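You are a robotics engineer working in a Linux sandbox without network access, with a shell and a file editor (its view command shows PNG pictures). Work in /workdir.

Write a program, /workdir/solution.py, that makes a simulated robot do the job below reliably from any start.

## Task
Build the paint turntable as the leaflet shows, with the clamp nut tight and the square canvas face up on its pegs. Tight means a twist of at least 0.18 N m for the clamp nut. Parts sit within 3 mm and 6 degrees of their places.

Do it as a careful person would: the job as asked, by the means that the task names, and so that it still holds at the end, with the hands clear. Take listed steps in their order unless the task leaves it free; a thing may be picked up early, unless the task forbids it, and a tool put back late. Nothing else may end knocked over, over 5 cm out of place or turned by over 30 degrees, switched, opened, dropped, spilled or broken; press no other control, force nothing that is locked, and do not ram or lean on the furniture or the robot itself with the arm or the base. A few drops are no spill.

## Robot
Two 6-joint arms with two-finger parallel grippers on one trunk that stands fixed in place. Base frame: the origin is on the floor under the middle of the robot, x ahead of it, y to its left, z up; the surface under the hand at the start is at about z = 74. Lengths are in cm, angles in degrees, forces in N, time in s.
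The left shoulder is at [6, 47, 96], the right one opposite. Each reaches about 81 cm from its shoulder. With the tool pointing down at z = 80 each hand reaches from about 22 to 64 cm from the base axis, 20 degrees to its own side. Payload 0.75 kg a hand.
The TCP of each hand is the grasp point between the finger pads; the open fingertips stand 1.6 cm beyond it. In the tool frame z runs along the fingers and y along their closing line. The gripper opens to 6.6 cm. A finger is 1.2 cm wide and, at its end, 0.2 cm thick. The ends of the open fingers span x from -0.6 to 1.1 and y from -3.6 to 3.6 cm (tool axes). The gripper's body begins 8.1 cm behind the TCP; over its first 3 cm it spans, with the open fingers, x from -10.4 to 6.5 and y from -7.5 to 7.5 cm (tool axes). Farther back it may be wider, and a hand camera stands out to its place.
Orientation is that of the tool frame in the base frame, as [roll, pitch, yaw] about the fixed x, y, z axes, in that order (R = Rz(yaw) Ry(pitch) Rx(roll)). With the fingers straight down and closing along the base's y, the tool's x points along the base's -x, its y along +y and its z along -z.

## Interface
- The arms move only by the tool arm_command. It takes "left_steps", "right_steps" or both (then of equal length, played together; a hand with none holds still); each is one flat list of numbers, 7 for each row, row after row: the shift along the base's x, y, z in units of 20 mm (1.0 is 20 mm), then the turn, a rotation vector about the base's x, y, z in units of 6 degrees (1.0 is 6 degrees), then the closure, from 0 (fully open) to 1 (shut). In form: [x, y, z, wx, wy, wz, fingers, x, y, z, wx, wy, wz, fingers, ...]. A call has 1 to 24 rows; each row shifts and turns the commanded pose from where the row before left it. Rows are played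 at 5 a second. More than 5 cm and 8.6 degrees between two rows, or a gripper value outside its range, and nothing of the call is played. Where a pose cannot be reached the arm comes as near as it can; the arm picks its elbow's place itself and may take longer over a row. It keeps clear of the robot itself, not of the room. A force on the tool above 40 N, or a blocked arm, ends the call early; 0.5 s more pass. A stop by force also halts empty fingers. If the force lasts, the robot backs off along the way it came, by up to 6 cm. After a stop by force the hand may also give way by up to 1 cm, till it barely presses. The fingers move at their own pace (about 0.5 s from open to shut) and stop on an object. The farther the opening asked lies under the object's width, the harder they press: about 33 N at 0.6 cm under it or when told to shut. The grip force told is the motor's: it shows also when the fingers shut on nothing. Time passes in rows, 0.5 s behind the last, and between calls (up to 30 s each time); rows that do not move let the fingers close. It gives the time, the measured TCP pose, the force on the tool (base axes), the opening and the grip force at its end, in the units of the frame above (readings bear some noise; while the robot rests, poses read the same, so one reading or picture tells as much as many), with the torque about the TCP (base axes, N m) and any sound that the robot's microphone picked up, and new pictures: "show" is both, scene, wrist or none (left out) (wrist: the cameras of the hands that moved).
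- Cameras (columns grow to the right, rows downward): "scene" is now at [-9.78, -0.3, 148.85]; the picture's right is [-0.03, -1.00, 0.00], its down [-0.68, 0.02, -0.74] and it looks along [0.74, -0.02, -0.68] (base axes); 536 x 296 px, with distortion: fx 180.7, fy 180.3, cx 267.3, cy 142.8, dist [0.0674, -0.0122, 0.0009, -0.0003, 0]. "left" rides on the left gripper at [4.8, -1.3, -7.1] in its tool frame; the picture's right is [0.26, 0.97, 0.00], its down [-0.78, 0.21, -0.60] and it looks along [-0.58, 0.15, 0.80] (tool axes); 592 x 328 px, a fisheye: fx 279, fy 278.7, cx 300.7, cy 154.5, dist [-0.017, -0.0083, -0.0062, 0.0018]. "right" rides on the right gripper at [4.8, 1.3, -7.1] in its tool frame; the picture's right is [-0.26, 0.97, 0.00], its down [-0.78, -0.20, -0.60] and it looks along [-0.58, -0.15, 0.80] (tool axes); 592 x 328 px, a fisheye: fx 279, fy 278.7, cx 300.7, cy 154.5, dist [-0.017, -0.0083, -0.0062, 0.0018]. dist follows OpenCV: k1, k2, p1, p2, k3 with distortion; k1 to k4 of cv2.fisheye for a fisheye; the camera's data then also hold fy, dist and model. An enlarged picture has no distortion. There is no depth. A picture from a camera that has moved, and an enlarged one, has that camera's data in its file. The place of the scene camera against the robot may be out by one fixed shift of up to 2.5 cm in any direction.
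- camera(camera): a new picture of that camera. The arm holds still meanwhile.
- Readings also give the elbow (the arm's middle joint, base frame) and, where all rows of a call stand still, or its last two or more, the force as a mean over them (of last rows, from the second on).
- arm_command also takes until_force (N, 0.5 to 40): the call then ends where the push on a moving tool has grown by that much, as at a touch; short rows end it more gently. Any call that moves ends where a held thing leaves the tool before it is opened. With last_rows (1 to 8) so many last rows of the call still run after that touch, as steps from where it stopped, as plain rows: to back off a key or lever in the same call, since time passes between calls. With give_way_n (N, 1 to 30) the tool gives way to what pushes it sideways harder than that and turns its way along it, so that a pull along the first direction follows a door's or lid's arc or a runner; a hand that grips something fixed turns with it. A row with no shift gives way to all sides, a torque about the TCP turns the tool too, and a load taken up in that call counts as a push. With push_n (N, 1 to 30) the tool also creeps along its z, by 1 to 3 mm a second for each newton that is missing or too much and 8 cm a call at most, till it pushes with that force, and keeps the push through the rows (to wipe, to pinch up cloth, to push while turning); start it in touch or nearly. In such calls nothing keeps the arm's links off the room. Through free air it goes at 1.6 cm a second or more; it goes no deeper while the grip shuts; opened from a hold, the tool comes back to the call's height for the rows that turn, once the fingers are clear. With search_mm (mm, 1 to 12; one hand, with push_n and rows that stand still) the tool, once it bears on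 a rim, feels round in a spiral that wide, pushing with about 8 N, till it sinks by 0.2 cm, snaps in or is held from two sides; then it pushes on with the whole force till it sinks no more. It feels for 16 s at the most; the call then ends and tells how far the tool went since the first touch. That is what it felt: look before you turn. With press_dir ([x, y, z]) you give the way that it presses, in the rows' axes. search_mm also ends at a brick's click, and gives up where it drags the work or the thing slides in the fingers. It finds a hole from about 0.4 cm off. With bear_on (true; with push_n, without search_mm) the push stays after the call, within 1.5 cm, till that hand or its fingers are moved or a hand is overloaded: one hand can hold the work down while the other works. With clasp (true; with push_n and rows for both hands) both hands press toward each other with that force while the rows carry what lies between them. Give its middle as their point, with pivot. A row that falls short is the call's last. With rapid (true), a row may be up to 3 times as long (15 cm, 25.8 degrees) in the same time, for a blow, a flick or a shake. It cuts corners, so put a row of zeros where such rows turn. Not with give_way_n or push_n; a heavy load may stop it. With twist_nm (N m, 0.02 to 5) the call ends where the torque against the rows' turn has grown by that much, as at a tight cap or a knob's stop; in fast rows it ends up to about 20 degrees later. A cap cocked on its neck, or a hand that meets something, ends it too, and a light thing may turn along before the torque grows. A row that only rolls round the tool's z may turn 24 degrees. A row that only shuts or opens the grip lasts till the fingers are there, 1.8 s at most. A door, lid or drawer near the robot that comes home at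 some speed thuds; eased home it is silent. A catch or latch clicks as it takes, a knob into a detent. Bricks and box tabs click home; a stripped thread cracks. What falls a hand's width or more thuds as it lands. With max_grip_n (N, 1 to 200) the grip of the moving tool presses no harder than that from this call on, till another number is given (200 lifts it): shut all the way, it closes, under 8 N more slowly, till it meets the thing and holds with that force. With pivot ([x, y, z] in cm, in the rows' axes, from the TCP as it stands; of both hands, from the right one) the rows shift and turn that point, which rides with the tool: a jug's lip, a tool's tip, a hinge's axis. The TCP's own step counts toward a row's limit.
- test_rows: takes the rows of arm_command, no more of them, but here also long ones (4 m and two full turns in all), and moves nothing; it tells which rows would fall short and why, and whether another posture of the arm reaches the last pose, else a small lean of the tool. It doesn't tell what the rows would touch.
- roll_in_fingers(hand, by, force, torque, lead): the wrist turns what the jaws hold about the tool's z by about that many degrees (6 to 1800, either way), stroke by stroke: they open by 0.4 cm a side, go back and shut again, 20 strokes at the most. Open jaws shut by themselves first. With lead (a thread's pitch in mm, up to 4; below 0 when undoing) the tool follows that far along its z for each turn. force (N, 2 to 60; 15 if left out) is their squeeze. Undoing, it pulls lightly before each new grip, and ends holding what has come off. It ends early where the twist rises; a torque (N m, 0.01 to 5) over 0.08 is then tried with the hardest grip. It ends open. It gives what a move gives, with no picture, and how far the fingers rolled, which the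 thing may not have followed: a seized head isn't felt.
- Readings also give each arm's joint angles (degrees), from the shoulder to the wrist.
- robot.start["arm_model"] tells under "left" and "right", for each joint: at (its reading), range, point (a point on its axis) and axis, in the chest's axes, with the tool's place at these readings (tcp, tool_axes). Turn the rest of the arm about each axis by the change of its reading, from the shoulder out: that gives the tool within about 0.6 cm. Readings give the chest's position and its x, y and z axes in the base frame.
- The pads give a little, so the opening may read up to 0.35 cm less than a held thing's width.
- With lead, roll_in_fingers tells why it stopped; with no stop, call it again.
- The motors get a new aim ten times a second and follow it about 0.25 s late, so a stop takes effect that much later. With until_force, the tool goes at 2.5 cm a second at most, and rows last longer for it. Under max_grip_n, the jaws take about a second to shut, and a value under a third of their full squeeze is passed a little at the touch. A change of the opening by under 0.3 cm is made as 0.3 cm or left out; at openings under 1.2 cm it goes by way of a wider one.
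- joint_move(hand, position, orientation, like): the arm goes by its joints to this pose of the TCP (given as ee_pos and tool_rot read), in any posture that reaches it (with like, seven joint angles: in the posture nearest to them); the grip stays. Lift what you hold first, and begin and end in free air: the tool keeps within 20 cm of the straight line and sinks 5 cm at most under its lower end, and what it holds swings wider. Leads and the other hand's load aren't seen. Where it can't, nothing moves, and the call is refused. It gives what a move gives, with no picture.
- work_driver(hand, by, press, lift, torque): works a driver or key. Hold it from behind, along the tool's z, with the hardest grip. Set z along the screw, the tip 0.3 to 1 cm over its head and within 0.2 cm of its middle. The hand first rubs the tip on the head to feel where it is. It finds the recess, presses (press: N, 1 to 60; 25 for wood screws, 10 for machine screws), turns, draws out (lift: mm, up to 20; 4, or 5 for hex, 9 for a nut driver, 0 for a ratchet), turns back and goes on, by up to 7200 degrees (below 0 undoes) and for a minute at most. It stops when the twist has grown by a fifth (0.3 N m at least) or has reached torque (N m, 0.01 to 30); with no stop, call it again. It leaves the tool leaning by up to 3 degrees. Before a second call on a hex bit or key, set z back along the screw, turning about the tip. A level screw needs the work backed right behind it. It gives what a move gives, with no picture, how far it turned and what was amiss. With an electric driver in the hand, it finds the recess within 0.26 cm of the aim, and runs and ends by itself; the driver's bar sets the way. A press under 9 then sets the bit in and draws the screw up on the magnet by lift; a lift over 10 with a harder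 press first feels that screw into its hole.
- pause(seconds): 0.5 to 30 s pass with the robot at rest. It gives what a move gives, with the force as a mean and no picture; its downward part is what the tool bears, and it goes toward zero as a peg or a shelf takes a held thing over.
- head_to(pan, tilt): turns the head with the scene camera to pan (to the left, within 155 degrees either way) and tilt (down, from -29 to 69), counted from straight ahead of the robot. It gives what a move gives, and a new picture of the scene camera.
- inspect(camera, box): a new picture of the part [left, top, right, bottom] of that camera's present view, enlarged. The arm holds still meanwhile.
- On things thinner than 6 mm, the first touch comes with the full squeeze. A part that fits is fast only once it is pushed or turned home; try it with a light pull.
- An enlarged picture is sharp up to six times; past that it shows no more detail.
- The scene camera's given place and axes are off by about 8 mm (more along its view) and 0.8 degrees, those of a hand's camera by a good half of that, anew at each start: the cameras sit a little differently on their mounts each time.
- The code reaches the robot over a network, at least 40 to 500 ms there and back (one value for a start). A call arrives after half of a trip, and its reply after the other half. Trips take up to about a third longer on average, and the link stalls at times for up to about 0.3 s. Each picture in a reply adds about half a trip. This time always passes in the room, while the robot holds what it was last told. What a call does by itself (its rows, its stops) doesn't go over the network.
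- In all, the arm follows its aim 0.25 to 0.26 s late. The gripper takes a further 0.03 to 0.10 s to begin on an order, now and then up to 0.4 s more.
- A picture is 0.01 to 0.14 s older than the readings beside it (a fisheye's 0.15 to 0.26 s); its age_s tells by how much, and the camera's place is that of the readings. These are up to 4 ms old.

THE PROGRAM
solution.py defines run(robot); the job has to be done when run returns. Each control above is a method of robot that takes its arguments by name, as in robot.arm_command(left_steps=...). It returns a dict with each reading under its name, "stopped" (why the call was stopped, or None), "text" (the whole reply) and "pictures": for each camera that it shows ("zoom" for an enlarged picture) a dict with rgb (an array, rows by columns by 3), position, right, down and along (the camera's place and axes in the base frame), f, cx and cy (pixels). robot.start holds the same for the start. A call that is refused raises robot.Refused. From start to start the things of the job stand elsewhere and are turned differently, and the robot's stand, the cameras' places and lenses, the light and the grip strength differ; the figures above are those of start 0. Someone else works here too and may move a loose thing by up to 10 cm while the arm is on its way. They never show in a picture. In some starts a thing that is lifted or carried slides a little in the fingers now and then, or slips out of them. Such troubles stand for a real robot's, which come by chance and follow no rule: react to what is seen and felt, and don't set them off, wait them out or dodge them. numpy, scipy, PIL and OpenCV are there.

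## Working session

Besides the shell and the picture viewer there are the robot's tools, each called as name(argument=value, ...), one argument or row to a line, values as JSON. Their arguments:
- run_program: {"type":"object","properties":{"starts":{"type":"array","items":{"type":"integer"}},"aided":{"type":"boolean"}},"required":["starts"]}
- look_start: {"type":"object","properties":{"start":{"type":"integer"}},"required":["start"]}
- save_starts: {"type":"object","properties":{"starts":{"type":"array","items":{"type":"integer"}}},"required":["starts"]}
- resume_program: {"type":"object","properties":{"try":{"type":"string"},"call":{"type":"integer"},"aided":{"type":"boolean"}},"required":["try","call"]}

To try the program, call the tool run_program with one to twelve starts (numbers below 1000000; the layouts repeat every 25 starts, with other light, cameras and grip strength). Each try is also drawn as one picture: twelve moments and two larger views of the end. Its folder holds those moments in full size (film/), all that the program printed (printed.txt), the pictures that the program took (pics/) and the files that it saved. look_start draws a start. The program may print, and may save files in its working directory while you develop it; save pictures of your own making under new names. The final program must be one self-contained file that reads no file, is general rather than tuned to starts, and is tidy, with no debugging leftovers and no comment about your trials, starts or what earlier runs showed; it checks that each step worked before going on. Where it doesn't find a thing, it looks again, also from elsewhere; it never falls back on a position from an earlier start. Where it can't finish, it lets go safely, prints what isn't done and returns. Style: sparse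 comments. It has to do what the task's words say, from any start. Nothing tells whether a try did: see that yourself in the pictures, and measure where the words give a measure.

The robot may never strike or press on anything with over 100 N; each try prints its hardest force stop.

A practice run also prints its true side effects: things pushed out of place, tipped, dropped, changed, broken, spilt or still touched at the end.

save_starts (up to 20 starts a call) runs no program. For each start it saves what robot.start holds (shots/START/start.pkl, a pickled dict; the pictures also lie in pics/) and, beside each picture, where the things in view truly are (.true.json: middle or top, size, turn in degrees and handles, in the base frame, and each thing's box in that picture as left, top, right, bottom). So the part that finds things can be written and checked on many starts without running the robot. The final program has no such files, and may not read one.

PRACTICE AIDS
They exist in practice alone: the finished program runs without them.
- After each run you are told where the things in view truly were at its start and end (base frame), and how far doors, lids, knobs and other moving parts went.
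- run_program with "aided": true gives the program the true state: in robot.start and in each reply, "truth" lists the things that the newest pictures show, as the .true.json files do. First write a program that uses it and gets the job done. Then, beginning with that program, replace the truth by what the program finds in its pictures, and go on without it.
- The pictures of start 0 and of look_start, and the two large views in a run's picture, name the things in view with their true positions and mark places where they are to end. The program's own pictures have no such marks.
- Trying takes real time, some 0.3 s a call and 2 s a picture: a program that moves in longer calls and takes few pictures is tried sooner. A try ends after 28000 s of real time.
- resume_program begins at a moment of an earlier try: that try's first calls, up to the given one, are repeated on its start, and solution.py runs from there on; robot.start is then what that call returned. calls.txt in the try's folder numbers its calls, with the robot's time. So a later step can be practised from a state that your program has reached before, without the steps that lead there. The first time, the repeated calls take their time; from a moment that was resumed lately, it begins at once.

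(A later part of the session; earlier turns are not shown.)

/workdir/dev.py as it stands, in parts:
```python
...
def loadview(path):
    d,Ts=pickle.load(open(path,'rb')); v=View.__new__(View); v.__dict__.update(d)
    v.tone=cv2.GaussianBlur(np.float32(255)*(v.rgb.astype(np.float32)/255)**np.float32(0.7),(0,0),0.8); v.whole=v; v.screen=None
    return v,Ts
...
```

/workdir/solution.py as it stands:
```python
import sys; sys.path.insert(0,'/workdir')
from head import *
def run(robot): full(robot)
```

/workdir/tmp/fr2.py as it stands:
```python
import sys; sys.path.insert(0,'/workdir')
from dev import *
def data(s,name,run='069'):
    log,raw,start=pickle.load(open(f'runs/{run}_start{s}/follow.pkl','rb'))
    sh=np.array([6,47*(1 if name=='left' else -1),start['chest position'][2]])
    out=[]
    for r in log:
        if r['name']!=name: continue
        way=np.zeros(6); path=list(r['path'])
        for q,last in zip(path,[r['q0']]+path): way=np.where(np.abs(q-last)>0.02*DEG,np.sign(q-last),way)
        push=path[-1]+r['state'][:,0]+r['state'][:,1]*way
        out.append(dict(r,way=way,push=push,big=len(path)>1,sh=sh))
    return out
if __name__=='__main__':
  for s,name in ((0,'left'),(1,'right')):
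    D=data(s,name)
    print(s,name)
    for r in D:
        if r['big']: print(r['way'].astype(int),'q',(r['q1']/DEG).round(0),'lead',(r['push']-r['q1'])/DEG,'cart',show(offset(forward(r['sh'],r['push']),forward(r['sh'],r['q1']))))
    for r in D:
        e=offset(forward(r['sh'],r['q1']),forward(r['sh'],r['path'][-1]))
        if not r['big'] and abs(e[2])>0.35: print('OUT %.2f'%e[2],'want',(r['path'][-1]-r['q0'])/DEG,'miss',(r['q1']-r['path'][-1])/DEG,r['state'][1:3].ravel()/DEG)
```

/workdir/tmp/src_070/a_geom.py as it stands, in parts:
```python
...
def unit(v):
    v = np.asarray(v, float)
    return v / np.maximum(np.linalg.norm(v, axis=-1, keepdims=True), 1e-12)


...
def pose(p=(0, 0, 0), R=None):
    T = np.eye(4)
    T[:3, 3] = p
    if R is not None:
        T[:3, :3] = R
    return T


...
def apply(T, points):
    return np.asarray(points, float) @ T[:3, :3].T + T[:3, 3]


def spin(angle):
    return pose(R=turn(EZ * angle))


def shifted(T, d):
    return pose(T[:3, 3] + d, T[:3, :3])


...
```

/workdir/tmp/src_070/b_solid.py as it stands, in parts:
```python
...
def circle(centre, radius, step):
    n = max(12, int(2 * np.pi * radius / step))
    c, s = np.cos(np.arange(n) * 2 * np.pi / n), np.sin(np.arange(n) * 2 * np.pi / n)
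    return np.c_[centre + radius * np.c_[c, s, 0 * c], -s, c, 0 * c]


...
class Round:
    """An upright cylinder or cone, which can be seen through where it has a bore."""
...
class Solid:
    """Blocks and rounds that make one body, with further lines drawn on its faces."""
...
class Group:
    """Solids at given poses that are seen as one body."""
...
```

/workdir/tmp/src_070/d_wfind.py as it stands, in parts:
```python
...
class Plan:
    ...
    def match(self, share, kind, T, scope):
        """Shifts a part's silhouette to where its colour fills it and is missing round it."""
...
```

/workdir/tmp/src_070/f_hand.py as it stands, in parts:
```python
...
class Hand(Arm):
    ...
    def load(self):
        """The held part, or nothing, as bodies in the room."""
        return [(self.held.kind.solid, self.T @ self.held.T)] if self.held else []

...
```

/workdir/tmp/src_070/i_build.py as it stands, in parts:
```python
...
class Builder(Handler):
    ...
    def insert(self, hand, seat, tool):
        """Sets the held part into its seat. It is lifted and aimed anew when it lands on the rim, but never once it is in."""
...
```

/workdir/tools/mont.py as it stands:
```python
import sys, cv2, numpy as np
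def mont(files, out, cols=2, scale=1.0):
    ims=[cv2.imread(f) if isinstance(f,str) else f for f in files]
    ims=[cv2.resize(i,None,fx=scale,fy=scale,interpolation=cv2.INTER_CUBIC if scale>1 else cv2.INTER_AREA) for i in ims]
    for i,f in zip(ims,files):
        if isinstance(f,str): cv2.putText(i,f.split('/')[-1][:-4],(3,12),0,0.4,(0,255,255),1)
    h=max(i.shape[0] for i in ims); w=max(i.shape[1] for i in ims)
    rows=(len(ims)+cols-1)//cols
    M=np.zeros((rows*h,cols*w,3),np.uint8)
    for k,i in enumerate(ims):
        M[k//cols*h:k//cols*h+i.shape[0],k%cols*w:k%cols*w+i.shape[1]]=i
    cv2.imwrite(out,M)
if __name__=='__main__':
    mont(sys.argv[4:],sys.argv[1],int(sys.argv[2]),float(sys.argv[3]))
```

```bash
cd /workdir; ls runs/069_start0 | head; cat runs/069_start0/solution.py | head -60; sed -n 1,40p tmp/fr5.py
```

```text
calls.txt
film
film.png
follow.pkl
pics
printed.txt
solution.py
import sys; sys.path.insert(0,'/workdir')
from head import *
def run(robot):
    r=Spy(robot); b=Bench(r); log=[]; rng=np.random.default_rng(int(abs(robot.start['left_ee_pos'][0])*100))
    f=Arm.follow
    def g(s,path,free=True):
        rec=dict(name=s.name,q0=s.read.copy(),aim0=s.aim.copy(),path=np.array(path),state=s.friction.state.copy(),t0=r.clock)
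        f(s,path,free)
        rec.update(q1=s.read.copy(),aim1=s.aim.copy(),t1=r.clock,F=s.reply[s.name+'_contact_force'],M=s.reply[s.name+'_wrist_torque']); log.append(rec)
    Arm.follow=g
    for hand in b.hands: hand.follow(b.line(hand, hand.read, b.raised(hand, hand.T, 108)))
    b.park()
    try:
      for hand in b.hands:
        n=0
        while n<(11 if hand is b.left else 7):
            p=np.array([rng.uniform(34,58),hand.side*rng.uniform(-12,36),rng.uniform(94,98)])
            T=pose(p,tool_axes(heading(p-hand.shoulder)+rng.uniform(-30,30)*DEG,rng.uniform(0,45)*DEG))
            if not hand.strain(hand.joints(T))<0.9 or (hand is b.right and p[1]<-20): continue
            n+=1
            try: b.travel(hand,shifted(T,2*EZ))
            except Trouble: continue
            hand.settle(shifted(T,1.2*EZ),0.08,tries=3)
            for k in range(7): hand.inch(pose([*T[:2,3],hand.T[2,3]-0.22],T[:3,:3]),(0,0,0),(1,1,1,3,3,3))
        b.park(hand)
    finally:
        pickle.dump((log,r.log,{k:v for k,v in robot.start.items() if k not in('pictures','truth')}),open('follow.pkl','wb'))
    print(len(log),r.clock)
import sys; sys.path.insert(0,'/workdir'); sys.path.insert(0,'/workdir/tmp')
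from fr2 import *
from scipy.optimize import minimize
sets=[(s,n) for s in (0,1,2) for n in ('left','right')]
ALL={k:data(*k) for k in sets}
for D in ALL.values():
    for r in D:
        q=r['q1']; r['J']=jacobian(r['sh'],q); r['Ji']=np.linalg.inv(r['J'])
        g=0.125*jacobian(r['sh'],q,(0,0,-14))[2]; g[1]-=0.09*(about_y(q[1])@UPPER)[0]; r['g']=g
        r['travel']=np.abs(r['path'][-1]-r['q0']).max()/DEG
def Hm(r,way):
    g=r['g']; Ji=r['Ji']*np.r_[[1/DEG]*3,1,1,1]
    return np.hstack([Ji,Ji[:,3:],np.eye(6),np.diag(g),np.diag(way),np.diag(way*np.abs(g))])
def run(p,verbose=False):
    e=np.exp(p); out=[]
    for k,D in ALL.items():
        x=np.r_[0.05,-0.1*(1 if k[1]=='left' else -1),-0.25,0,0,0.25*(1 if k[1]=='left' else -1),np.zeros(9),[0,.147,.07,.25,.55,0],[.06,.40,.25,.08,.12,.08],[0,.055,.025,0,.1,0]]
        sb=e[0]*np.array([.4,1,1,1,1,1])
        P=np.diag(np.r_[[.25]*3,[.3]*3,[e[1]]*3,sb,[0,.015,.03,.1,.15,0],[.03,.06,.06,.03,.03,.03],[0,.008,.008,0,.03,0]]**2)
        for i,r in enumerate(D):
            keep=np.exp(-np.r_[[e[2]+r['travel']*e[3]]*3,[e[4]+r['travel']*e[5]]*6]); A=np.ones(len(x)); A[6:15]=keep
            x=x*A; P=P*np.outer(A,A); P[6:15,6:15]+=np.diag((1-keep**2)*np.r_[[e[1]]*3,sb]**2)
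            way=r['way']; mv=(r['q1']-r['q0'])/DEG; y=(r['push']-r['q1'])/DEG
            went=np.where(way!=0,way,np.sign(mv)*(np.abs(mv)>np.array([.06,.12,.18,.22,.18,.22])))
            H=Hm(r,went); res=y-H@x
            stuck=(way!=0)&(mv*way<0.05)&(not r['big'])
            use=(went!=0)&~(stuck&(res*way<0))
            if i: out.append((np.where(use&(way!=0),res,0),r['big'],r['J']@np.where(use&(way!=0),res,0)*DEG, r['J']@np.where(use&(way!=0),(r['path'][-1]-r['q1']),0)))
            H=H[use]; R=np.diag((np.array([e[6],e[7],e[8],e[9],e[9],e[9]])[use])**2); S=H@P@H.T+R
            K=P@H.T@np.linalg.inv(S); x=x+K@res[use]; P=P-K@H@P
        if verbose: print(k,x[:6],x[15:21],x[21:27],x[27:])
    E=np.array([o[2] for o in out]); big=np.array([o[1] for o in out]); O=np.array([o[3] for o in out])
    if verbose:
        for nm,X in (('new',E),('old',O)): print(nm,'inch',show(np.sqrt((X[~big]**2).mean(0))),np.abs(X[~big,:3]).max(0),'big',show(np.sqrt((X[big]**2).mean(0))),np.abs(X[big,:3]).max(0))
    return ((E*[1,1,1,5,5,5])**2).sum(1).mean()
p0=np.log([.1,.25,.3,.1,.02,.05,.05,.1,.1,.12])
print(run(p0,True))
r=minimize(lambda p:run(p)*100+0.01*((p-p0)**2).sum(),p0,method='Powell',options=dict(maxfev=250)); print(np.exp(r.x).round(3).tolist()); print(run(r.x,True))
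```

```bash
cd /workdir/runs; ls 070_start2 | grep -E "dbg_6[4-9]"; ls 070_start6 | grep -E "dbg_(2[4-9]|3[0-9])._" | tr '\n' ' '; python ../tools/mont.py /workdir/tmp/m.png 3 0.85 070_start6/dbg_{574_,715_,1262_}.jpg 070_start13/dbg_538_.jpg 070_start2/dbg_1014_.jpg 070_start6/dbg_$(grep -E "^ \* .*blue" 070_start6/log.txt | sed -n 5p | awk '{print $2}')_.jpg;  grep -E "^ \* .*blue" 070_start6/log.txt | cut -c1-190
```

```text
dbg_655_held.jpg
dbg_65_held.jpg
dbg_661_.jpg
dbg_668_.jpg
dbg_677_.jpg
dbg_680_.jpg
dbg_693_.jpg
dbg_251_.jpg dbg_264_.jpg dbg_268_.jpg dbg_279_.jpg dbg_283_.jpg dbg_295_.jpg dbg_299_.jpg dbg_316_.jpg dbg_319_.jpg dbg_333_.jpg dbg_337_.jpg dbg_354_.jpg dbg_359_.jpg dbg_375_.jpg dbg_384_.jpg dbg_396_.jpg dbg_399_.jpg  * 235  blue arm [-0.01 -0.26  3.96  0.56 -0.96 -0.02] 0.72 gap 2.32 [45.62 -3.97 84.85] [([45.7, -4.2, 84.8], -64.0, 2)]
 * 251  blue arm [ 0.04 -0.04  1.03  0.43 -1.03  0.97] 0.74 gap 2.32 [45.66 -3.73 81.94] [([45.8, -4.0, 80.8], -154.0, 0), ([45.8, -3.9, 81.9], -63.0, 2)]
 * 264  blue arm [ 0.09 -0.1   0.55 -1.11 -1.61  2.29] 0.75 gap 2.32 [45.73 -3.79 81.44] [([45.9, -4.0, 80.8], -155.0, 0), ([45.8, -4.0, 81.4], -63.0, 2)]
 * 268  blue arm [ 0.13 -0.15  1.06  0.17 -0.4  -1.06] 0.74 gap 2.32 [45.75 -3.78 81.96] [([45.9, -4.0, 80.8], -155.0, 0), ([45.8, -4.0, 81.9], -65.0, 2)]
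 * 279  blue arm [-0.01  0.08  0.64 -1.14  2.28  0.84] 0.76 gap 2.32 [45.64 -3.59 81.55] [([45.8, -4.0, 80.8], -155.0, 0), ([45.8, -3.9, 81.4], -64.0, 3)]
 * 283  blue arm [-0.06 -0.05  0.98 -0.39  0.63 -1.17] 0.77 gap 2.32 [45.62 -3.69 81.88] [([45.9, -4.0, 80.8], -154.0, 0), ([45.8, -4.0, 81.8], -65.0, 1)]
 * 295  blue arm [ 0.    0.08  0.69 -0.69  0.48 -0.87] 0.78 gap 2.32 [45.58 -3.55 81.61] [([45.8, -3.9, 80.8], -154.0, 0), ([45.8, -3.9, 81.5], -64.0, 1)]
 * 299  blue arm [-0.02 -0.05  1.12 -1.15  0.71 -0.89] 0.77 gap 2.32 [45.62 -3.69 82.02] [([45.8, -4.0, 80.8], -153.0, 0), ([45.8, -4.0, 81.9], -64.0, 2)]
 * 316  blue arm [ 0.17 -0.05  0.63 -1.67 -1.21 -1.04] 0.77 gap 2.29 [45.79 -3.66 81.55] [([45.9, -4.0, 80.8], -153.0, 0), ([46.0, -4.0, 81.4], -63.0, 2)]
 * 319  blue arm [-0.04  0.11  0.89 -0.25  1.23  0.06] 0.78 gap 2.29 [45.59 -3.57 81.78] [([45.8, -4.0, 80.8], -153.0, 0), ([45.8, -3.9, 81.7], -62.0, 1)]
 * 333  blue arm [ 0.1  -0.12  0.63 -1.01 -0.03 -0.21] 0.79 gap 2.29 [45.73 -3.75 81.56] [([45.8, -4.0, 80.8], -153.0, 0), ([45.9, -4.1, 81.4], -63.0, 1)]
 * 337  blue arm [ 0.03 -0.09  1.11 -1.14 -0.02 -0.01] 0.78 gap 2.29 [45.67 -3.7  82.06] [([45.8, -4.0, 80.8], -153.0, 0), ([45.8, -4.0, 81.9], -63.0, 1)]
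 * 354  blue arm [ 0.1   0.01  0.62 -0.47  0.07  1.18] 0.78 gap 2.29 [45.76 -3.68 81.54] [([45.9, -4.0, 80.8], -154.0, 0), ([46.0, -4.0, 81.4], -63.0, 1)]
 * 359  blue arm [-0.01 -0.05  1.19  0.18 -0.02 -0.61] 0.77 gap 2.29 [45.63 -3.72 82.1 ] [([45.9, -4.0, 80.8], -154.0, 0), ([45.8, -4.0, 82.0], -64.0, 0)]
 * 375  blue arm [ 0.18 -0.05  0.62 -1.33 -0.97 -0.75] 0.79 gap 2.29 [45.78 -3.69 81.54] [([45.8, -4.1, 80.8], -154.0, 0), ([46.0, -4.0, 81.4], -64.0, 2)]
 * 384  blue arm [ 0.16 -0.09  1.24 -0.75  0.58 -0.42] 0.76 gap 2.29 [45.79 -3.74 82.16] [([45.8, -4.0, 80.8], -153.0, 0), ([46.0, -4.1, 82.0], -63.0, 1)]
 * 396  blue arm [ 0.06 -0.21  0.59 -0.52 -1.58 -1.25] 0.78 gap 2.29 [45.67 -3.89 81.48] [([45.8, -4.1, 80.8], -152.0, 0), ([45.8, -4.1, 81.4], -63.0, 1)]
 * 399  blue arm [ 0.03 -0.13  1.23  0.27 -0.46  0.52] 0.77 gap 2.29 [45.62 -3.73 82.13] [([45.8, -4.1, 80.8], -153.0, 0), ([45.8, -4.0, 82.0], -62.0, 1)]
 * 430  blue arm [ 0.19  0.06  0.81 -7.95 -3.3  -1.35] 0.81 gap 2.29 [45.76 -3.53 81.71] [([45.8, -4.0, 80.8], -151.0, 0), ([46.0, -3.9, 81.6], -62.0, 9)]
 * 434  blue arm [ 0.01 -0.07  1.11  0.37  0.53  0.05] 0.80 gap 2.29 [45.63 -3.78 81.98] [([45.8, -4.0, 80.8], -151.0, 0), ([45.8, -4.1, 81.9], -61.0, 0)]
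 * 449  blue arm [-0.   -0.01  0.3  -1.08 -0.44  1.09] 0.81 gap 2.29 [45.61 -3.67 81.15] [([45.8, -4.0, 80.8], -151.0, 0), ([45.8, -4.0, 81.1], -61.0, 2)]
```

View /workdir/tmp/m.png

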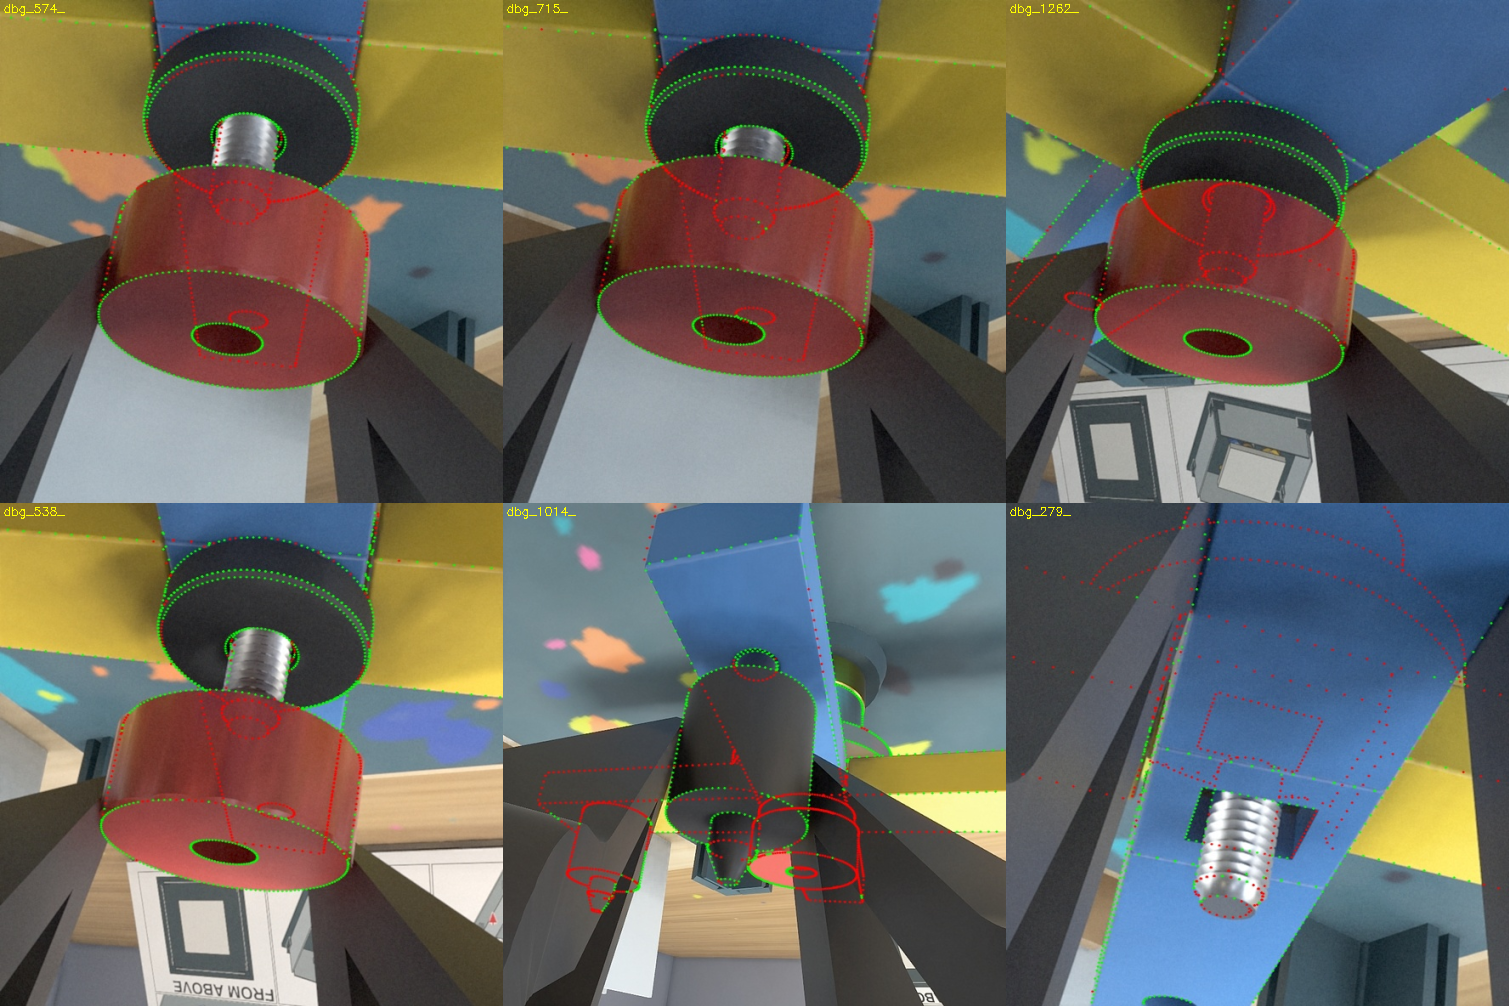

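```bash
cd /workdir; python - <<'E'
import json,glob,collections
S=collections.defaultdict(set)
for f in glob.glob('shots/*/pics/*scene.true.json'):
    d=json.load(open(f)); d=d if isinstance(d,list) else d.get('things',d)
    for t in d:
        if t.get('tilt',0) in (0,None) or abs(t.get('tilt',0))<1: S[t['name']].add(tuple(t['size']))
for k,v in S.items(): print(k,sorted(v)[:8])
E
cat > tmp/a2.py <<'E'
import sys; sys.path.insert(0,'/workdir')
from dev import *
for tag in ('070_start6/view_574_','070_start6/view_715_','070_start6/view_1262_','070_start13/view_538_','070_start13/view_548_','070_start2/view_668_','070_start2/view_677_'):
    v,Ts=loadview('/workdir/runs/'+tag+'.pkl'); T,Rt=Ts
    eye=v.T[:3,3]; ray=unit(T[:3,3]-eye)
    out=[]
    for nm,body,P,scr in (('nut',NUT_MODEL,T,None),('washer',WASHER_MODEL,Rt@WASHER_SEAT.T,Group([(NUT_MODEL,T),(HUB_MODEL,Rt)])),('arms',Group([(YELLOW_MODEL,YELLOW_SEATS[0].T),(BLUE_MODEL,BLUE_SEAT.T)]),Rt,Group([(NUT_MODEL,T),(WASHER_MODEL,Rt@WASHER_SEAT.T)]))):
        f=Fit([v],body,P,[.3,.3,.3,.03,.03,.03],(10,4,3),screen=scr)
        c=np.array([0,0,3.7 if nm=='arms' else 0]); d=apply(f.T,c)-apply(P,c)
        out.append('%s %.2f along %.2f %s sd %.2f'%(nm,f.score,d@ray,(d-ray*(d@ray)).round(2),np.sqrt(ray@f.cov[:3,:3]@ray)))
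    print(tag,'f',v.f[0].round(),'dist %.2f'%np.linalg.norm(T[:3,3]-eye),ray,*out,sep='\n   ')
E
python tmp/a2.py
```

```text
thrust bearing [(3.2, 3.2, 1.0)]
turntable hub [(4.8, 4.8, 5.3)]
turntable arm [(17.6, 2.4, 1.2)]
canvas peg [(2.3, 2.3, 4.3)]
clamp nut [(3.2, 3.2, 1.3)]
turntable base [(29.0, 29.0, 4.6)]
thick washer [(2.8, 2.8, 0.5)]
turntable board [(88.0, 34.0, 2.9)]
070_start6/view_574_
   f
   831.0
   dist 8.98
   [ 0.34 -0.77 -0.53]
   nut 0.79 along 0.00 [-0. -0.  0.] sd 0.01
   washer 0.69 along 0.01 [ 0.   -0.01  0.01] sd 0.01
   arms 0.74 along 0.04 [ 0.02  0.02 -0.01] sd 0.04
070_start6/view_715_
   f
   841.0
   dist 8.93
   [ 0.35 -0.79 -0.5 ]
   nut 0.79 along -0.00 [-0. -0.  0.] sd 0.01
   washer 0.67 along 0.00 [ 0.   -0.01  0.01] sd 0.01
   arms 0.80 along 0.01 [ 0.03  0.02 -0.01] sd 0.04
070_start6/view_1262_
   f
   778.0
   dist 8.77
   [ 0.72 -0.47 -0.51]
   nut 0.75 along -0.00 [-0. -0. -0.] sd 0.01
   washer 0.72 along 0.00 [ 0.   -0.01  0.01] sd 0.02
   arms 0.55 along -0.01 [0.01 0.01 0.  ] sd 0.02
070_start13/view_538_
   f
   777.0
   dist 8.74
   [ 0.75 -0.49 -0.44]
   nut 0.74 along 0.00 [-0. -0.  0.] sd 0.01
   washer 0.73 along -0.01 [ 0. -0.  0.] sd 0.01
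   arms 0.80 along -0.03 [-0.   -0.01  0.  ] sd 0.03
070_start13/view_548_
   f
   778.0
   dist 8.67
   [ 0.75 -0.5  -0.42]
   nut 0.77 along 0.00 [ 0. -0.  0.] sd 0.01
   washer 0.72 along -0.04 [-0.    0.   -0.01] sd 0.01
   arms 0.76 along 0.06 [-0.01 -0.   -0.01] sd 0.02
070_start2/view_668_
   f
   848.0
   dist 9.44
   [ 0.74 -0.45 -0.5 ]
   nut 0.78 along 0.00 [0. 0. 0.] sd 0.01
   washer 0.71 along -0.02 [0. 0. 0.] sd 0.01
   arms 0.75 along -0.02 [-0.02 -0.03 -0.01] sd 0.03
070_start2/view_677_
   f
   846.0
   dist 9.44
   [ 0.74 -0.46 -0.49]
   nut 0.78 along 0.00 [0. 0. 0.] sd 0.01
   washer 0.71 along -0.01 [ 0.   -0.    0.01] sd 0.01
   arms 0.75 along 0.01 [-0.02 -0.03 -0.  ] sd 0.03
```

```bash
cd /workdir; cat > tmp/a3.py <<'E'
import sys,re; sys.path.insert(0,'/workdir')
from dev import *
ARMS=Group([(YELLOW_MODEL,YELLOW_SEATS[0].T),(BLUE_MODEL,BLUE_SEAT.T)])
for k in (2,6,10,13,18):
    d=f'/workdir/runs/070_start{k}/'
    for l in open(d+'log.txt'):
        m=re.match(r'\s+sight_part (\d+) (clamp nut|washer) h (\S+) score (\S+?)\[',l)
        if not m or float(m[4])<0.45: continue
        v,(T,)=loadview(d+f'view_{m[1]}_sight.pkl'); seat=NUT_SEAT if m[2][0]=='c' else WASHER_SEAT; solid=seat.kind.solid
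        Rt=shifted(T,-EZ*float(m[3]))@inv(seat.T); ray=unit(T[:3,3]-v.T[:3,3])
        fa=Fit([v],ARMS,Rt,[.3,.3,.3,.02,.02,.03],(10,4,3),screen=Group([(solid,T),(WASHER_MODEL,Rt@WASHER_SEAT.T)]))
        fn=Fit([v],solid,T,[.3,.3,.3,.03,.03,.03],(10,4,3),screen=Group([(HUB_MODEL,Rt)]))
        fw=Fit([v],WASHER_MODEL,Rt@WASHER_SEAT.T,[.3,.3,.3,.03,.03,.03],(10,4,3),screen=Group([(HUB_MODEL,Rt),(NUT_MODEL,T)]))
        def along(p): 
            e=apply(inv(fa.T),p); return (e[:2]@(fa.T[:3,:3].T@ray)[:2])/(ray[:2]@ray[:2])
        D=np.linalg.norm(T[:3,3]-v.T[:3,3])
        print(k,m[1],m[2],'D %.1f rayz %.2f'%(D,ray[2]),'arms %.2f part %.2f'%(fa.score,fn.score),apply(inv(fa.T),fn.T[:3,3]),'pct %.1f'%(100*along(fn.T[:3,3])/D),'washer %.2f pct %.1f'%(fw.score,100*along(fw.T[:3,3])/D))
E
python tmp/a3.py
```

```text
2 636 washer D 13.5 rayz -0.68 arms 0.75 part 0.75 [-0.02  0.04  3.77] pct -0.3 washer 0.00 pct -0.3
2 717 clamp nut D 12.9 rayz -0.59 arms 0.96 part 0.73 [-0.05  0.31  5.16] pct -3.0 washer 0.76 pct -0.6
2 722 clamp nut D 13.4 rayz -0.50 arms 0.86 part 0.82 [-0.38 -0.15  5.16] pct -3.5 washer 0.42 pct -1.0
2 736 clamp nut D 9.2 rayz -0.30 arms 0.77 part 0.86 [ 0.19 -0.09  4.79] pct -2.4 washer 0.59 pct -0.3
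2 747 clamp nut D 9.3 rayz -0.33 arms 0.78 part 0.84 [0.12 0.24 4.61] pct -3.1 washer 0.49 pct -1.1
2 758 clamp nut D 9.3 rayz -0.31 arms 0.70 part 0.81 [-0.15 -0.27  4.44] pct -3.5 washer 0.51 pct -1.5
2 786 clamp nut D 9.3 rayz -0.32 arms 0.71 part 0.82 [ 0.24 -0.12  4.33] pct -3.0 washer 0.63 pct -1.8
2 815 clamp nut D 13.1 rayz -0.50 arms 0.80 part 0.79 [-0.33  0.03  4.38] pct -2.9 washer 0.47 pct -2.1
6 556 washer D 13.0 rayz -0.79 arms 0.79 part 0.72 [0.02 0.02 3.75] pct 0.3 washer 0.00 pct 0.2
6 1269 clamp nut D 12.4 rayz -0.68 arms 0.81 part 0.67 [ 0.16 -0.33  5.23] pct -4.1 washer 0.74 pct -0.6
6 1274 clamp nut D 14.9 rayz -0.53 arms 0.83 part 0.82 [0.14 0.41 5.23] pct -3.4 washer 0.61 pct -2.0
6 1288 clamp nut D 10.3 rayz -0.32 arms 0.81 part 0.82 [-0.26  0.    4.81] pct -2.7 washer 0.59 pct -0.2
6 1300 clamp nut D 10.6 rayz -0.33 arms 0.77 part 0.83 [-0.   -0.26  4.59] pct -2.6 washer 0.56 pct -0.6
6 1311 clamp nut D 10.4 rayz -0.34 arms 0.78 part 0.84 [-0.    0.25  4.41] pct -2.6 washer 0.45 pct -0.7
6 1340 clamp nut D 10.5 rayz -0.32 arms 0.82 part 0.84 [-0.25  0.    4.31] pct -2.6 washer 0.69 pct -0.4
6 1369 clamp nut D 14.5 rayz -0.49 arms 0.83 part 0.82 [0.19 0.31 4.39] pct -2.9 washer 0.50 pct -1.7
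10 417 washer D 13.6 rayz -0.91 arms 0.71 part 0.71 [-0.03 -0.01  3.79] pct -0.4 washer 0.00 pct -0.4
10 473 clamp nut D 13.4 rayz -0.88 arms 0.72 part 0.65 [-0.2   0.08  5.3 ] pct -3.4 washer 0.46 pct -1.6
10 477 clamp nut D 13.7 rayz -0.62 arms 0.85 part 0.75 [-0.16 -0.37  5.25] pct -3.7 washer 0.66 pct -0.8
10 492 clamp nut D 8.8 rayz -0.46 arms 0.72 part 0.85 [0.22 0.02 4.84] pct -2.8 washer 0.64 pct -0.9
10 504 clamp nut D 9.0 rayz -0.47 arms 0.77 part 0.84 [-0.02  0.21  4.62] pct -2.7 washer 0.59 pct -1.1
10 516 clamp nut D 9.0 rayz -0.46 arms 0.77 part 0.84 [-0.21 -0.02  4.39] pct -2.6 washer 0.35 pct 0.0
10 545 clamp nut D 9.0 rayz -0.45 arms 0.82 part 0.82 [ 0.02 -0.2   4.29] pct -2.5 washer 0.46 pct -0.0
10 566 clamp nut D 12.7 rayz -0.60 arms 0.79 part 0.73 [-0.16 -0.15  4.35] pct -2.1 washer 0.38 pct -1.1
13 515 washer D 16.6 rayz -0.76 arms 0.87 part 0.71 [0.03 0.07 3.77] pct -0.7 washer 0.00 pct -0.6
13 555 clamp nut D 12.3 rayz -0.60 arms 0.89 part 0.71 [-0.03  0.27  5.13] pct -2.7 washer 0.75 pct -0.4
13 560 clamp nut D 14.3 rayz -0.50 arms 0.87 part 0.79 [-0.39 -0.06  5.15] pct -3.2 washer 0.44 pct -0.7
13 573 clamp nut D 9.9 rayz -0.30 arms 0.74 part 0.83 [ 0.18 -0.09  4.79] pct -2.1 washer 0.57 pct -0.2
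13 585 clamp nut D 10.0 rayz -0.32 arms 0.72 part 0.83 [0.14 0.28 4.64] pct -3.3 washer 0.52 pct -1.5
13 596 clamp nut D 9.9 rayz -0.31 arms 0.73 part 0.82 [-0.11 -0.19  4.4 ] pct -2.3 washer 0.50 pct -0.0
13 622 clamp nut D 10.0 rayz -0.32 arms 0.73 part 0.82 [ 0.19 -0.1   4.3 ] pct -2.2 washer 0.68 pct -0.6
13 654 clamp nut D 13.9 rayz -0.47 arms 0.80 part 0.76 [-0.35  0.06  4.37] pct -2.8 washer 0.46 pct -2.8
18 540 washer D 17.7 rayz -0.90 arms 0.84 part 0.69 [ 0.07 -0.02  3.75] pct 0.2 washer 0.00 pct 0.2
18 673 clamp nut D 13.2 rayz -0.71 arms 0.84 part 0.69 [-0.13  0.22  5.24] pct -2.7 washer 0.39 pct -0.2
18 678 clamp nut D 14.1 rayz -0.50 arms 0.86 part 0.80 [-0.23 -0.33  5.15] pct -3.3 washer 0.64 pct -0.9
18 692 clamp nut D 9.6 rayz -0.27 arms 0.76 part 0.83 [ 0.21 -0.05  4.79] pct -2.3 washer 0.65 pct -0.9
18 703 clamp nut D 9.6 rayz -0.28 arms 0.73 part 0.84 [0.05 0.21 4.57] pct -2.4 washer 0.57 pct 0.1
18 712 clamp nut D 9.6 rayz -0.31 arms 0.74 part 0.82 [ 0.23 -0.05  4.43] pct -2.6 washer 0.60 pct -0.8
18 718 clamp nut D 9.6 rayz -0.27 arms 0.68 part 0.84 [-0.04 -0.23  4.38] pct -2.5 washer 0.54 pct -1.1
18 746 clamp nut D 9.5 rayz -0.28 arms 0.67 part 0.83 [ 0.21 -0.03  4.29] pct -2.3 washer 0.60 pct -2.9
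18 780 clamp nut D 13.3 rayz -0.46 arms 0.74 part 0.79 [-0.18 -0.13  4.3 ] pct -1.9 washer 0.51 pct 0.3
```

```bash
cd /workdir; cat > tmp/a4.py <<'E'
import sys,re; sys.path.insert(0,'/workdir')
from dev import *
ARMS=Group([(YELLOW_MODEL,YELLOW_SEATS[0].T),(BLUE_MODEL,BLUE_SEAT.T)])
NEW=Solid([Round(0, 1.3, 1.57, 1.57, 0.43, 0.01)], [circle(EZ * z, 0.43, 0.04) for z in (0, 1.3)], 0.07)
res=collections.defaultdict(list)
for k in (2,6,10,13,17,18):
    d=f'/workdir/runs/070_start{k}/'
    for l in open(d+'log.txt'):
        m=re.match(r'\s+sight_part (\d+) (.*?) h (\S+) score (\S+?)\[',l)
        if not m or float(m[4])<0.45 or m[2] in('washer','yellow arm','blue arm'): continue
        v,(T,)=loadview(d+f'view_{m[1]}_sight.pkl'); h=float(m[3]); ray=unit(T[:3,3]-v.T[:3,3]); D=np.linalg.norm(T[:3,3]-v.T[:3,3])
        S=[.3,.3,.3,.02,.02,.03]
        if m[2]=='peg':
            seat=PEG_SEATS[0]; solid=PEG_MODEL; Rt=shifted(T,-EZ*h)@inv(seat.T); scr=Group([(solid,T),(NUT_MODEL,Rt@NUT_SEAT.T)])
            fa=max((Fit([v],B,Rt,S,(10,4,3),screen=scr) for B in (ARMS,Group([(ARMS,spin(QUARTER))]))),key=lambda f:f.score); ref=fa.T@seat.T; s2=Group([(ARMS,Rt)])
        elif m[2]=='clamp nut':
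            seat=NUT_SEAT; solid=NEW; Rt=shifted(T,-EZ*h)@inv(seat.T)
            fa=Fit([v],ARMS,Rt,S,(10,4,3),screen=Group([(solid,T),(WASHER_MODEL,Rt@WASHER_SEAT.T)])); ref=fa.T@seat.T; s2=Group([(HUB_MODEL,Rt)])
        elif m[2]=='hub':
            seat=HUB_PLACE; solid=HUB_MODEL; B=shifted(T,-EZ*h)@inv(seat.T)
            fa=Fit([v],Group([(SPINDLE_MODEL,pose()),(BEARING_MODEL,BEARING_SEAT.T)]),B,[.3,.3,.3,.005,.005,.03],(10,4,3),screen=Group([(solid,T)])); ref=fa.T@seat.T; s2=None
        else:
            seat=BEARING_SEAT; solid=BEARING_MODEL; B=shifted(T,-EZ*h)@inv(seat.T)
            fa=Fit([v],SPINDLE_MODEL,B,[.3,.3,.3,.005,.005,.03],(10,4,3),screen=Group([(solid,T)])); ref=fa.T@seat.T; s2=Group([(SPINDLE_MODEL,B)])
        fn=Fit([v],solid,T,[.3,.3,.3,.03,.03,.03],(10,4,3),screen=s2)
        e=apply(inv(ref),fn.T[:3,3]); r=ref[:3,:3].T@ray
        pct=100*(e[:2]@r[:2])/(r[:2]@r[:2])/D
        res[m[2]].append('%d:%.1f(h%.2f>%.2f s%.2f/%.2f)'%(k,pct,h,e[2],fa.score,fn.score))
for n,r in res.items(): print(n,*r)
E
python tmp/a4.py
```

```text
thrust bearing 2:-2.6(h2.48>2.60 s0.25/0.62) 2:-2.9(h2.46>2.70 s0.31/0.65) 2:0.2(h-0.09>-0.07 s0.38/0.70) 6:3.1(h2.50>2.57 s0.16/0.70) 6:2.7(h2.41>2.75 s0.50/0.65) 6:2.1(h-0.03>0.26 s0.52/0.61) 10:-2.1(h2.52>2.80 s0.32/0.68) 10:-2.4(h2.53>2.87 s0.41/0.68) 10:0.7(h-0.04>0.33 s0.48/0.60) 13:-1.0(h2.50>2.62 s0.27/0.67) 13:1.0(h2.48>2.41 s0.38/0.64) 13:1.7(h-0.00>-0.02 s0.34/0.58) 17:-1.6(h2.49>2.77 s0.33/0.69) 17:0.2(h2.45>2.58 s0.39/0.67) 17:2.4(h-0.07>0.24 s0.53/0.61) 18:-1.2(h2.51>2.67 s0.29/0.72) 18:-1.9(h2.47>2.85 s0.36/0.67) 18:2.2(h-0.03>0.25 s0.53/0.60)
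hub 2:-0.8(h0.03>0.13 s0.57/0.77) 6:-2.3(h0.08>0.29 s0.50/0.65) 10:-3.7(h0.06>0.43 s0.58/0.74) 13:-2.5(h0.04>0.30 s0.56/0.68) 17:-3.9(h0.01>-0.06 s0.00/0.81) 18:-1.4(h0.10>0.23 s0.57/0.73)
clamp nut 2:-0.8(h0.79>0.80 s0.97/0.72) 2:-1.8(h0.78>0.84 s0.89/0.78) 2:-0.5(h0.57>0.55 s0.77/0.82) 2:-1.2(h0.36>0.36 s0.78/0.80) 2:-1.5(h0.16>0.19 s0.70/0.77) 2:-1.1(h0.08>0.07 s0.71/0.79) 2:-0.8(h0.04>0.04 s0.80/0.77) 6:-1.8(h0.79>0.84 s0.82/0.70) 6:-1.4(h0.81>0.86 s0.84/0.80) 6:-0.8(h0.56>0.55 s0.81/0.81) 6:-0.8(h0.36>0.33 s0.78/0.82) 6:-0.6(h0.16>0.14 s0.80/0.84) 6:-0.7(h0.08>0.05 s0.82/0.82) 6:-0.8(h0.10>0.05 s0.84/0.83) 10:-1.0(h0.91>0.82 s0.72/0.65) 10:-1.6(h0.78>0.87 s0.86/0.76) 10:-0.8(h0.63>0.56 s0.74/0.82) 10:-0.7(h0.39>0.34 s0.77/0.80) 10:-0.5(h0.16>0.11 s0.77/0.82) 10:-0.5(h0.06>0.01 s0.82/0.82) 10:-0.0(h0.05>-0.01 s0.79/0.72) 13:-0.9(h0.79>0.79 s0.91/0.68) 13:-1.3(h0.77>0.81 s0.90/0.76) 13:-0.1(h0.57>0.54 s0.74/0.79) 13:-1.4(h0.36>0.38 s0.72/0.79) 13:-0.4(h0.17>0.14 s0.74/0.79) 13:-0.3(h0.08>0.04 s0.73/0.79) 13:-0.9(h0.09>0.05 s0.82/0.76) 18:-0.4(h0.89>0.83 s0.85/0.67) 18:-1.3(h0.79>0.81 s0.87/0.78) 18:-0.5(h0.58>0.54 s0.78/0.80) 18:-0.7(h0.35>0.32 s0.75/0.81) 18:-0.8(h0.21>0.18 s0.77/0.81) 18:-0.6(h0.17>0.14 s0.74/0.82) 18:-0.4(h0.08>0.04 s0.75/0.80) 18:-0.0(h0.06>-0.01 s0.75/0.76)
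peg 2:0.5(h-0.06>-0.07 s0.63/0.76) 2:0.6(h-0.05>-0.03 s0.50/0.74) 2:0.3(h-0.06>-0.07 s0.57/0.68) 2:-1.6(h-0.06>0.04 s0.75/0.78) 6:1.3(h-0.10>-0.12 s0.55/0.66) 6:1.4(h-0.10>-0.12 s0.53/0.67) 6:1.0(h-0.09>-0.10 s0.47/0.66) 6:0.7(h-0.06>-0.07 s0.70/0.74) 10:0.6(h-0.05>-0.06 s0.84/0.75) 10:1.3(h-0.06>-0.07 s0.73/0.74) 10:1.0(h-0.05>-0.07 s0.72/0.72) 10:0.8(h-0.08>-0.09 s0.56/0.72) 13:1.0(h-0.03>-0.07 s0.59/0.65) 13:1.3(h-0.07>-0.09 s0.73/0.69) 18:1.0(h-0.08>-0.06 s0.54/0.69) 18:2.3(h0.12>-0.12 s0.30/0.71) 18:1.2(h-0.06>-0.08 s0.57/0.69) 18:0.6(h-0.06>-0.02 s0.51/0.70)
```

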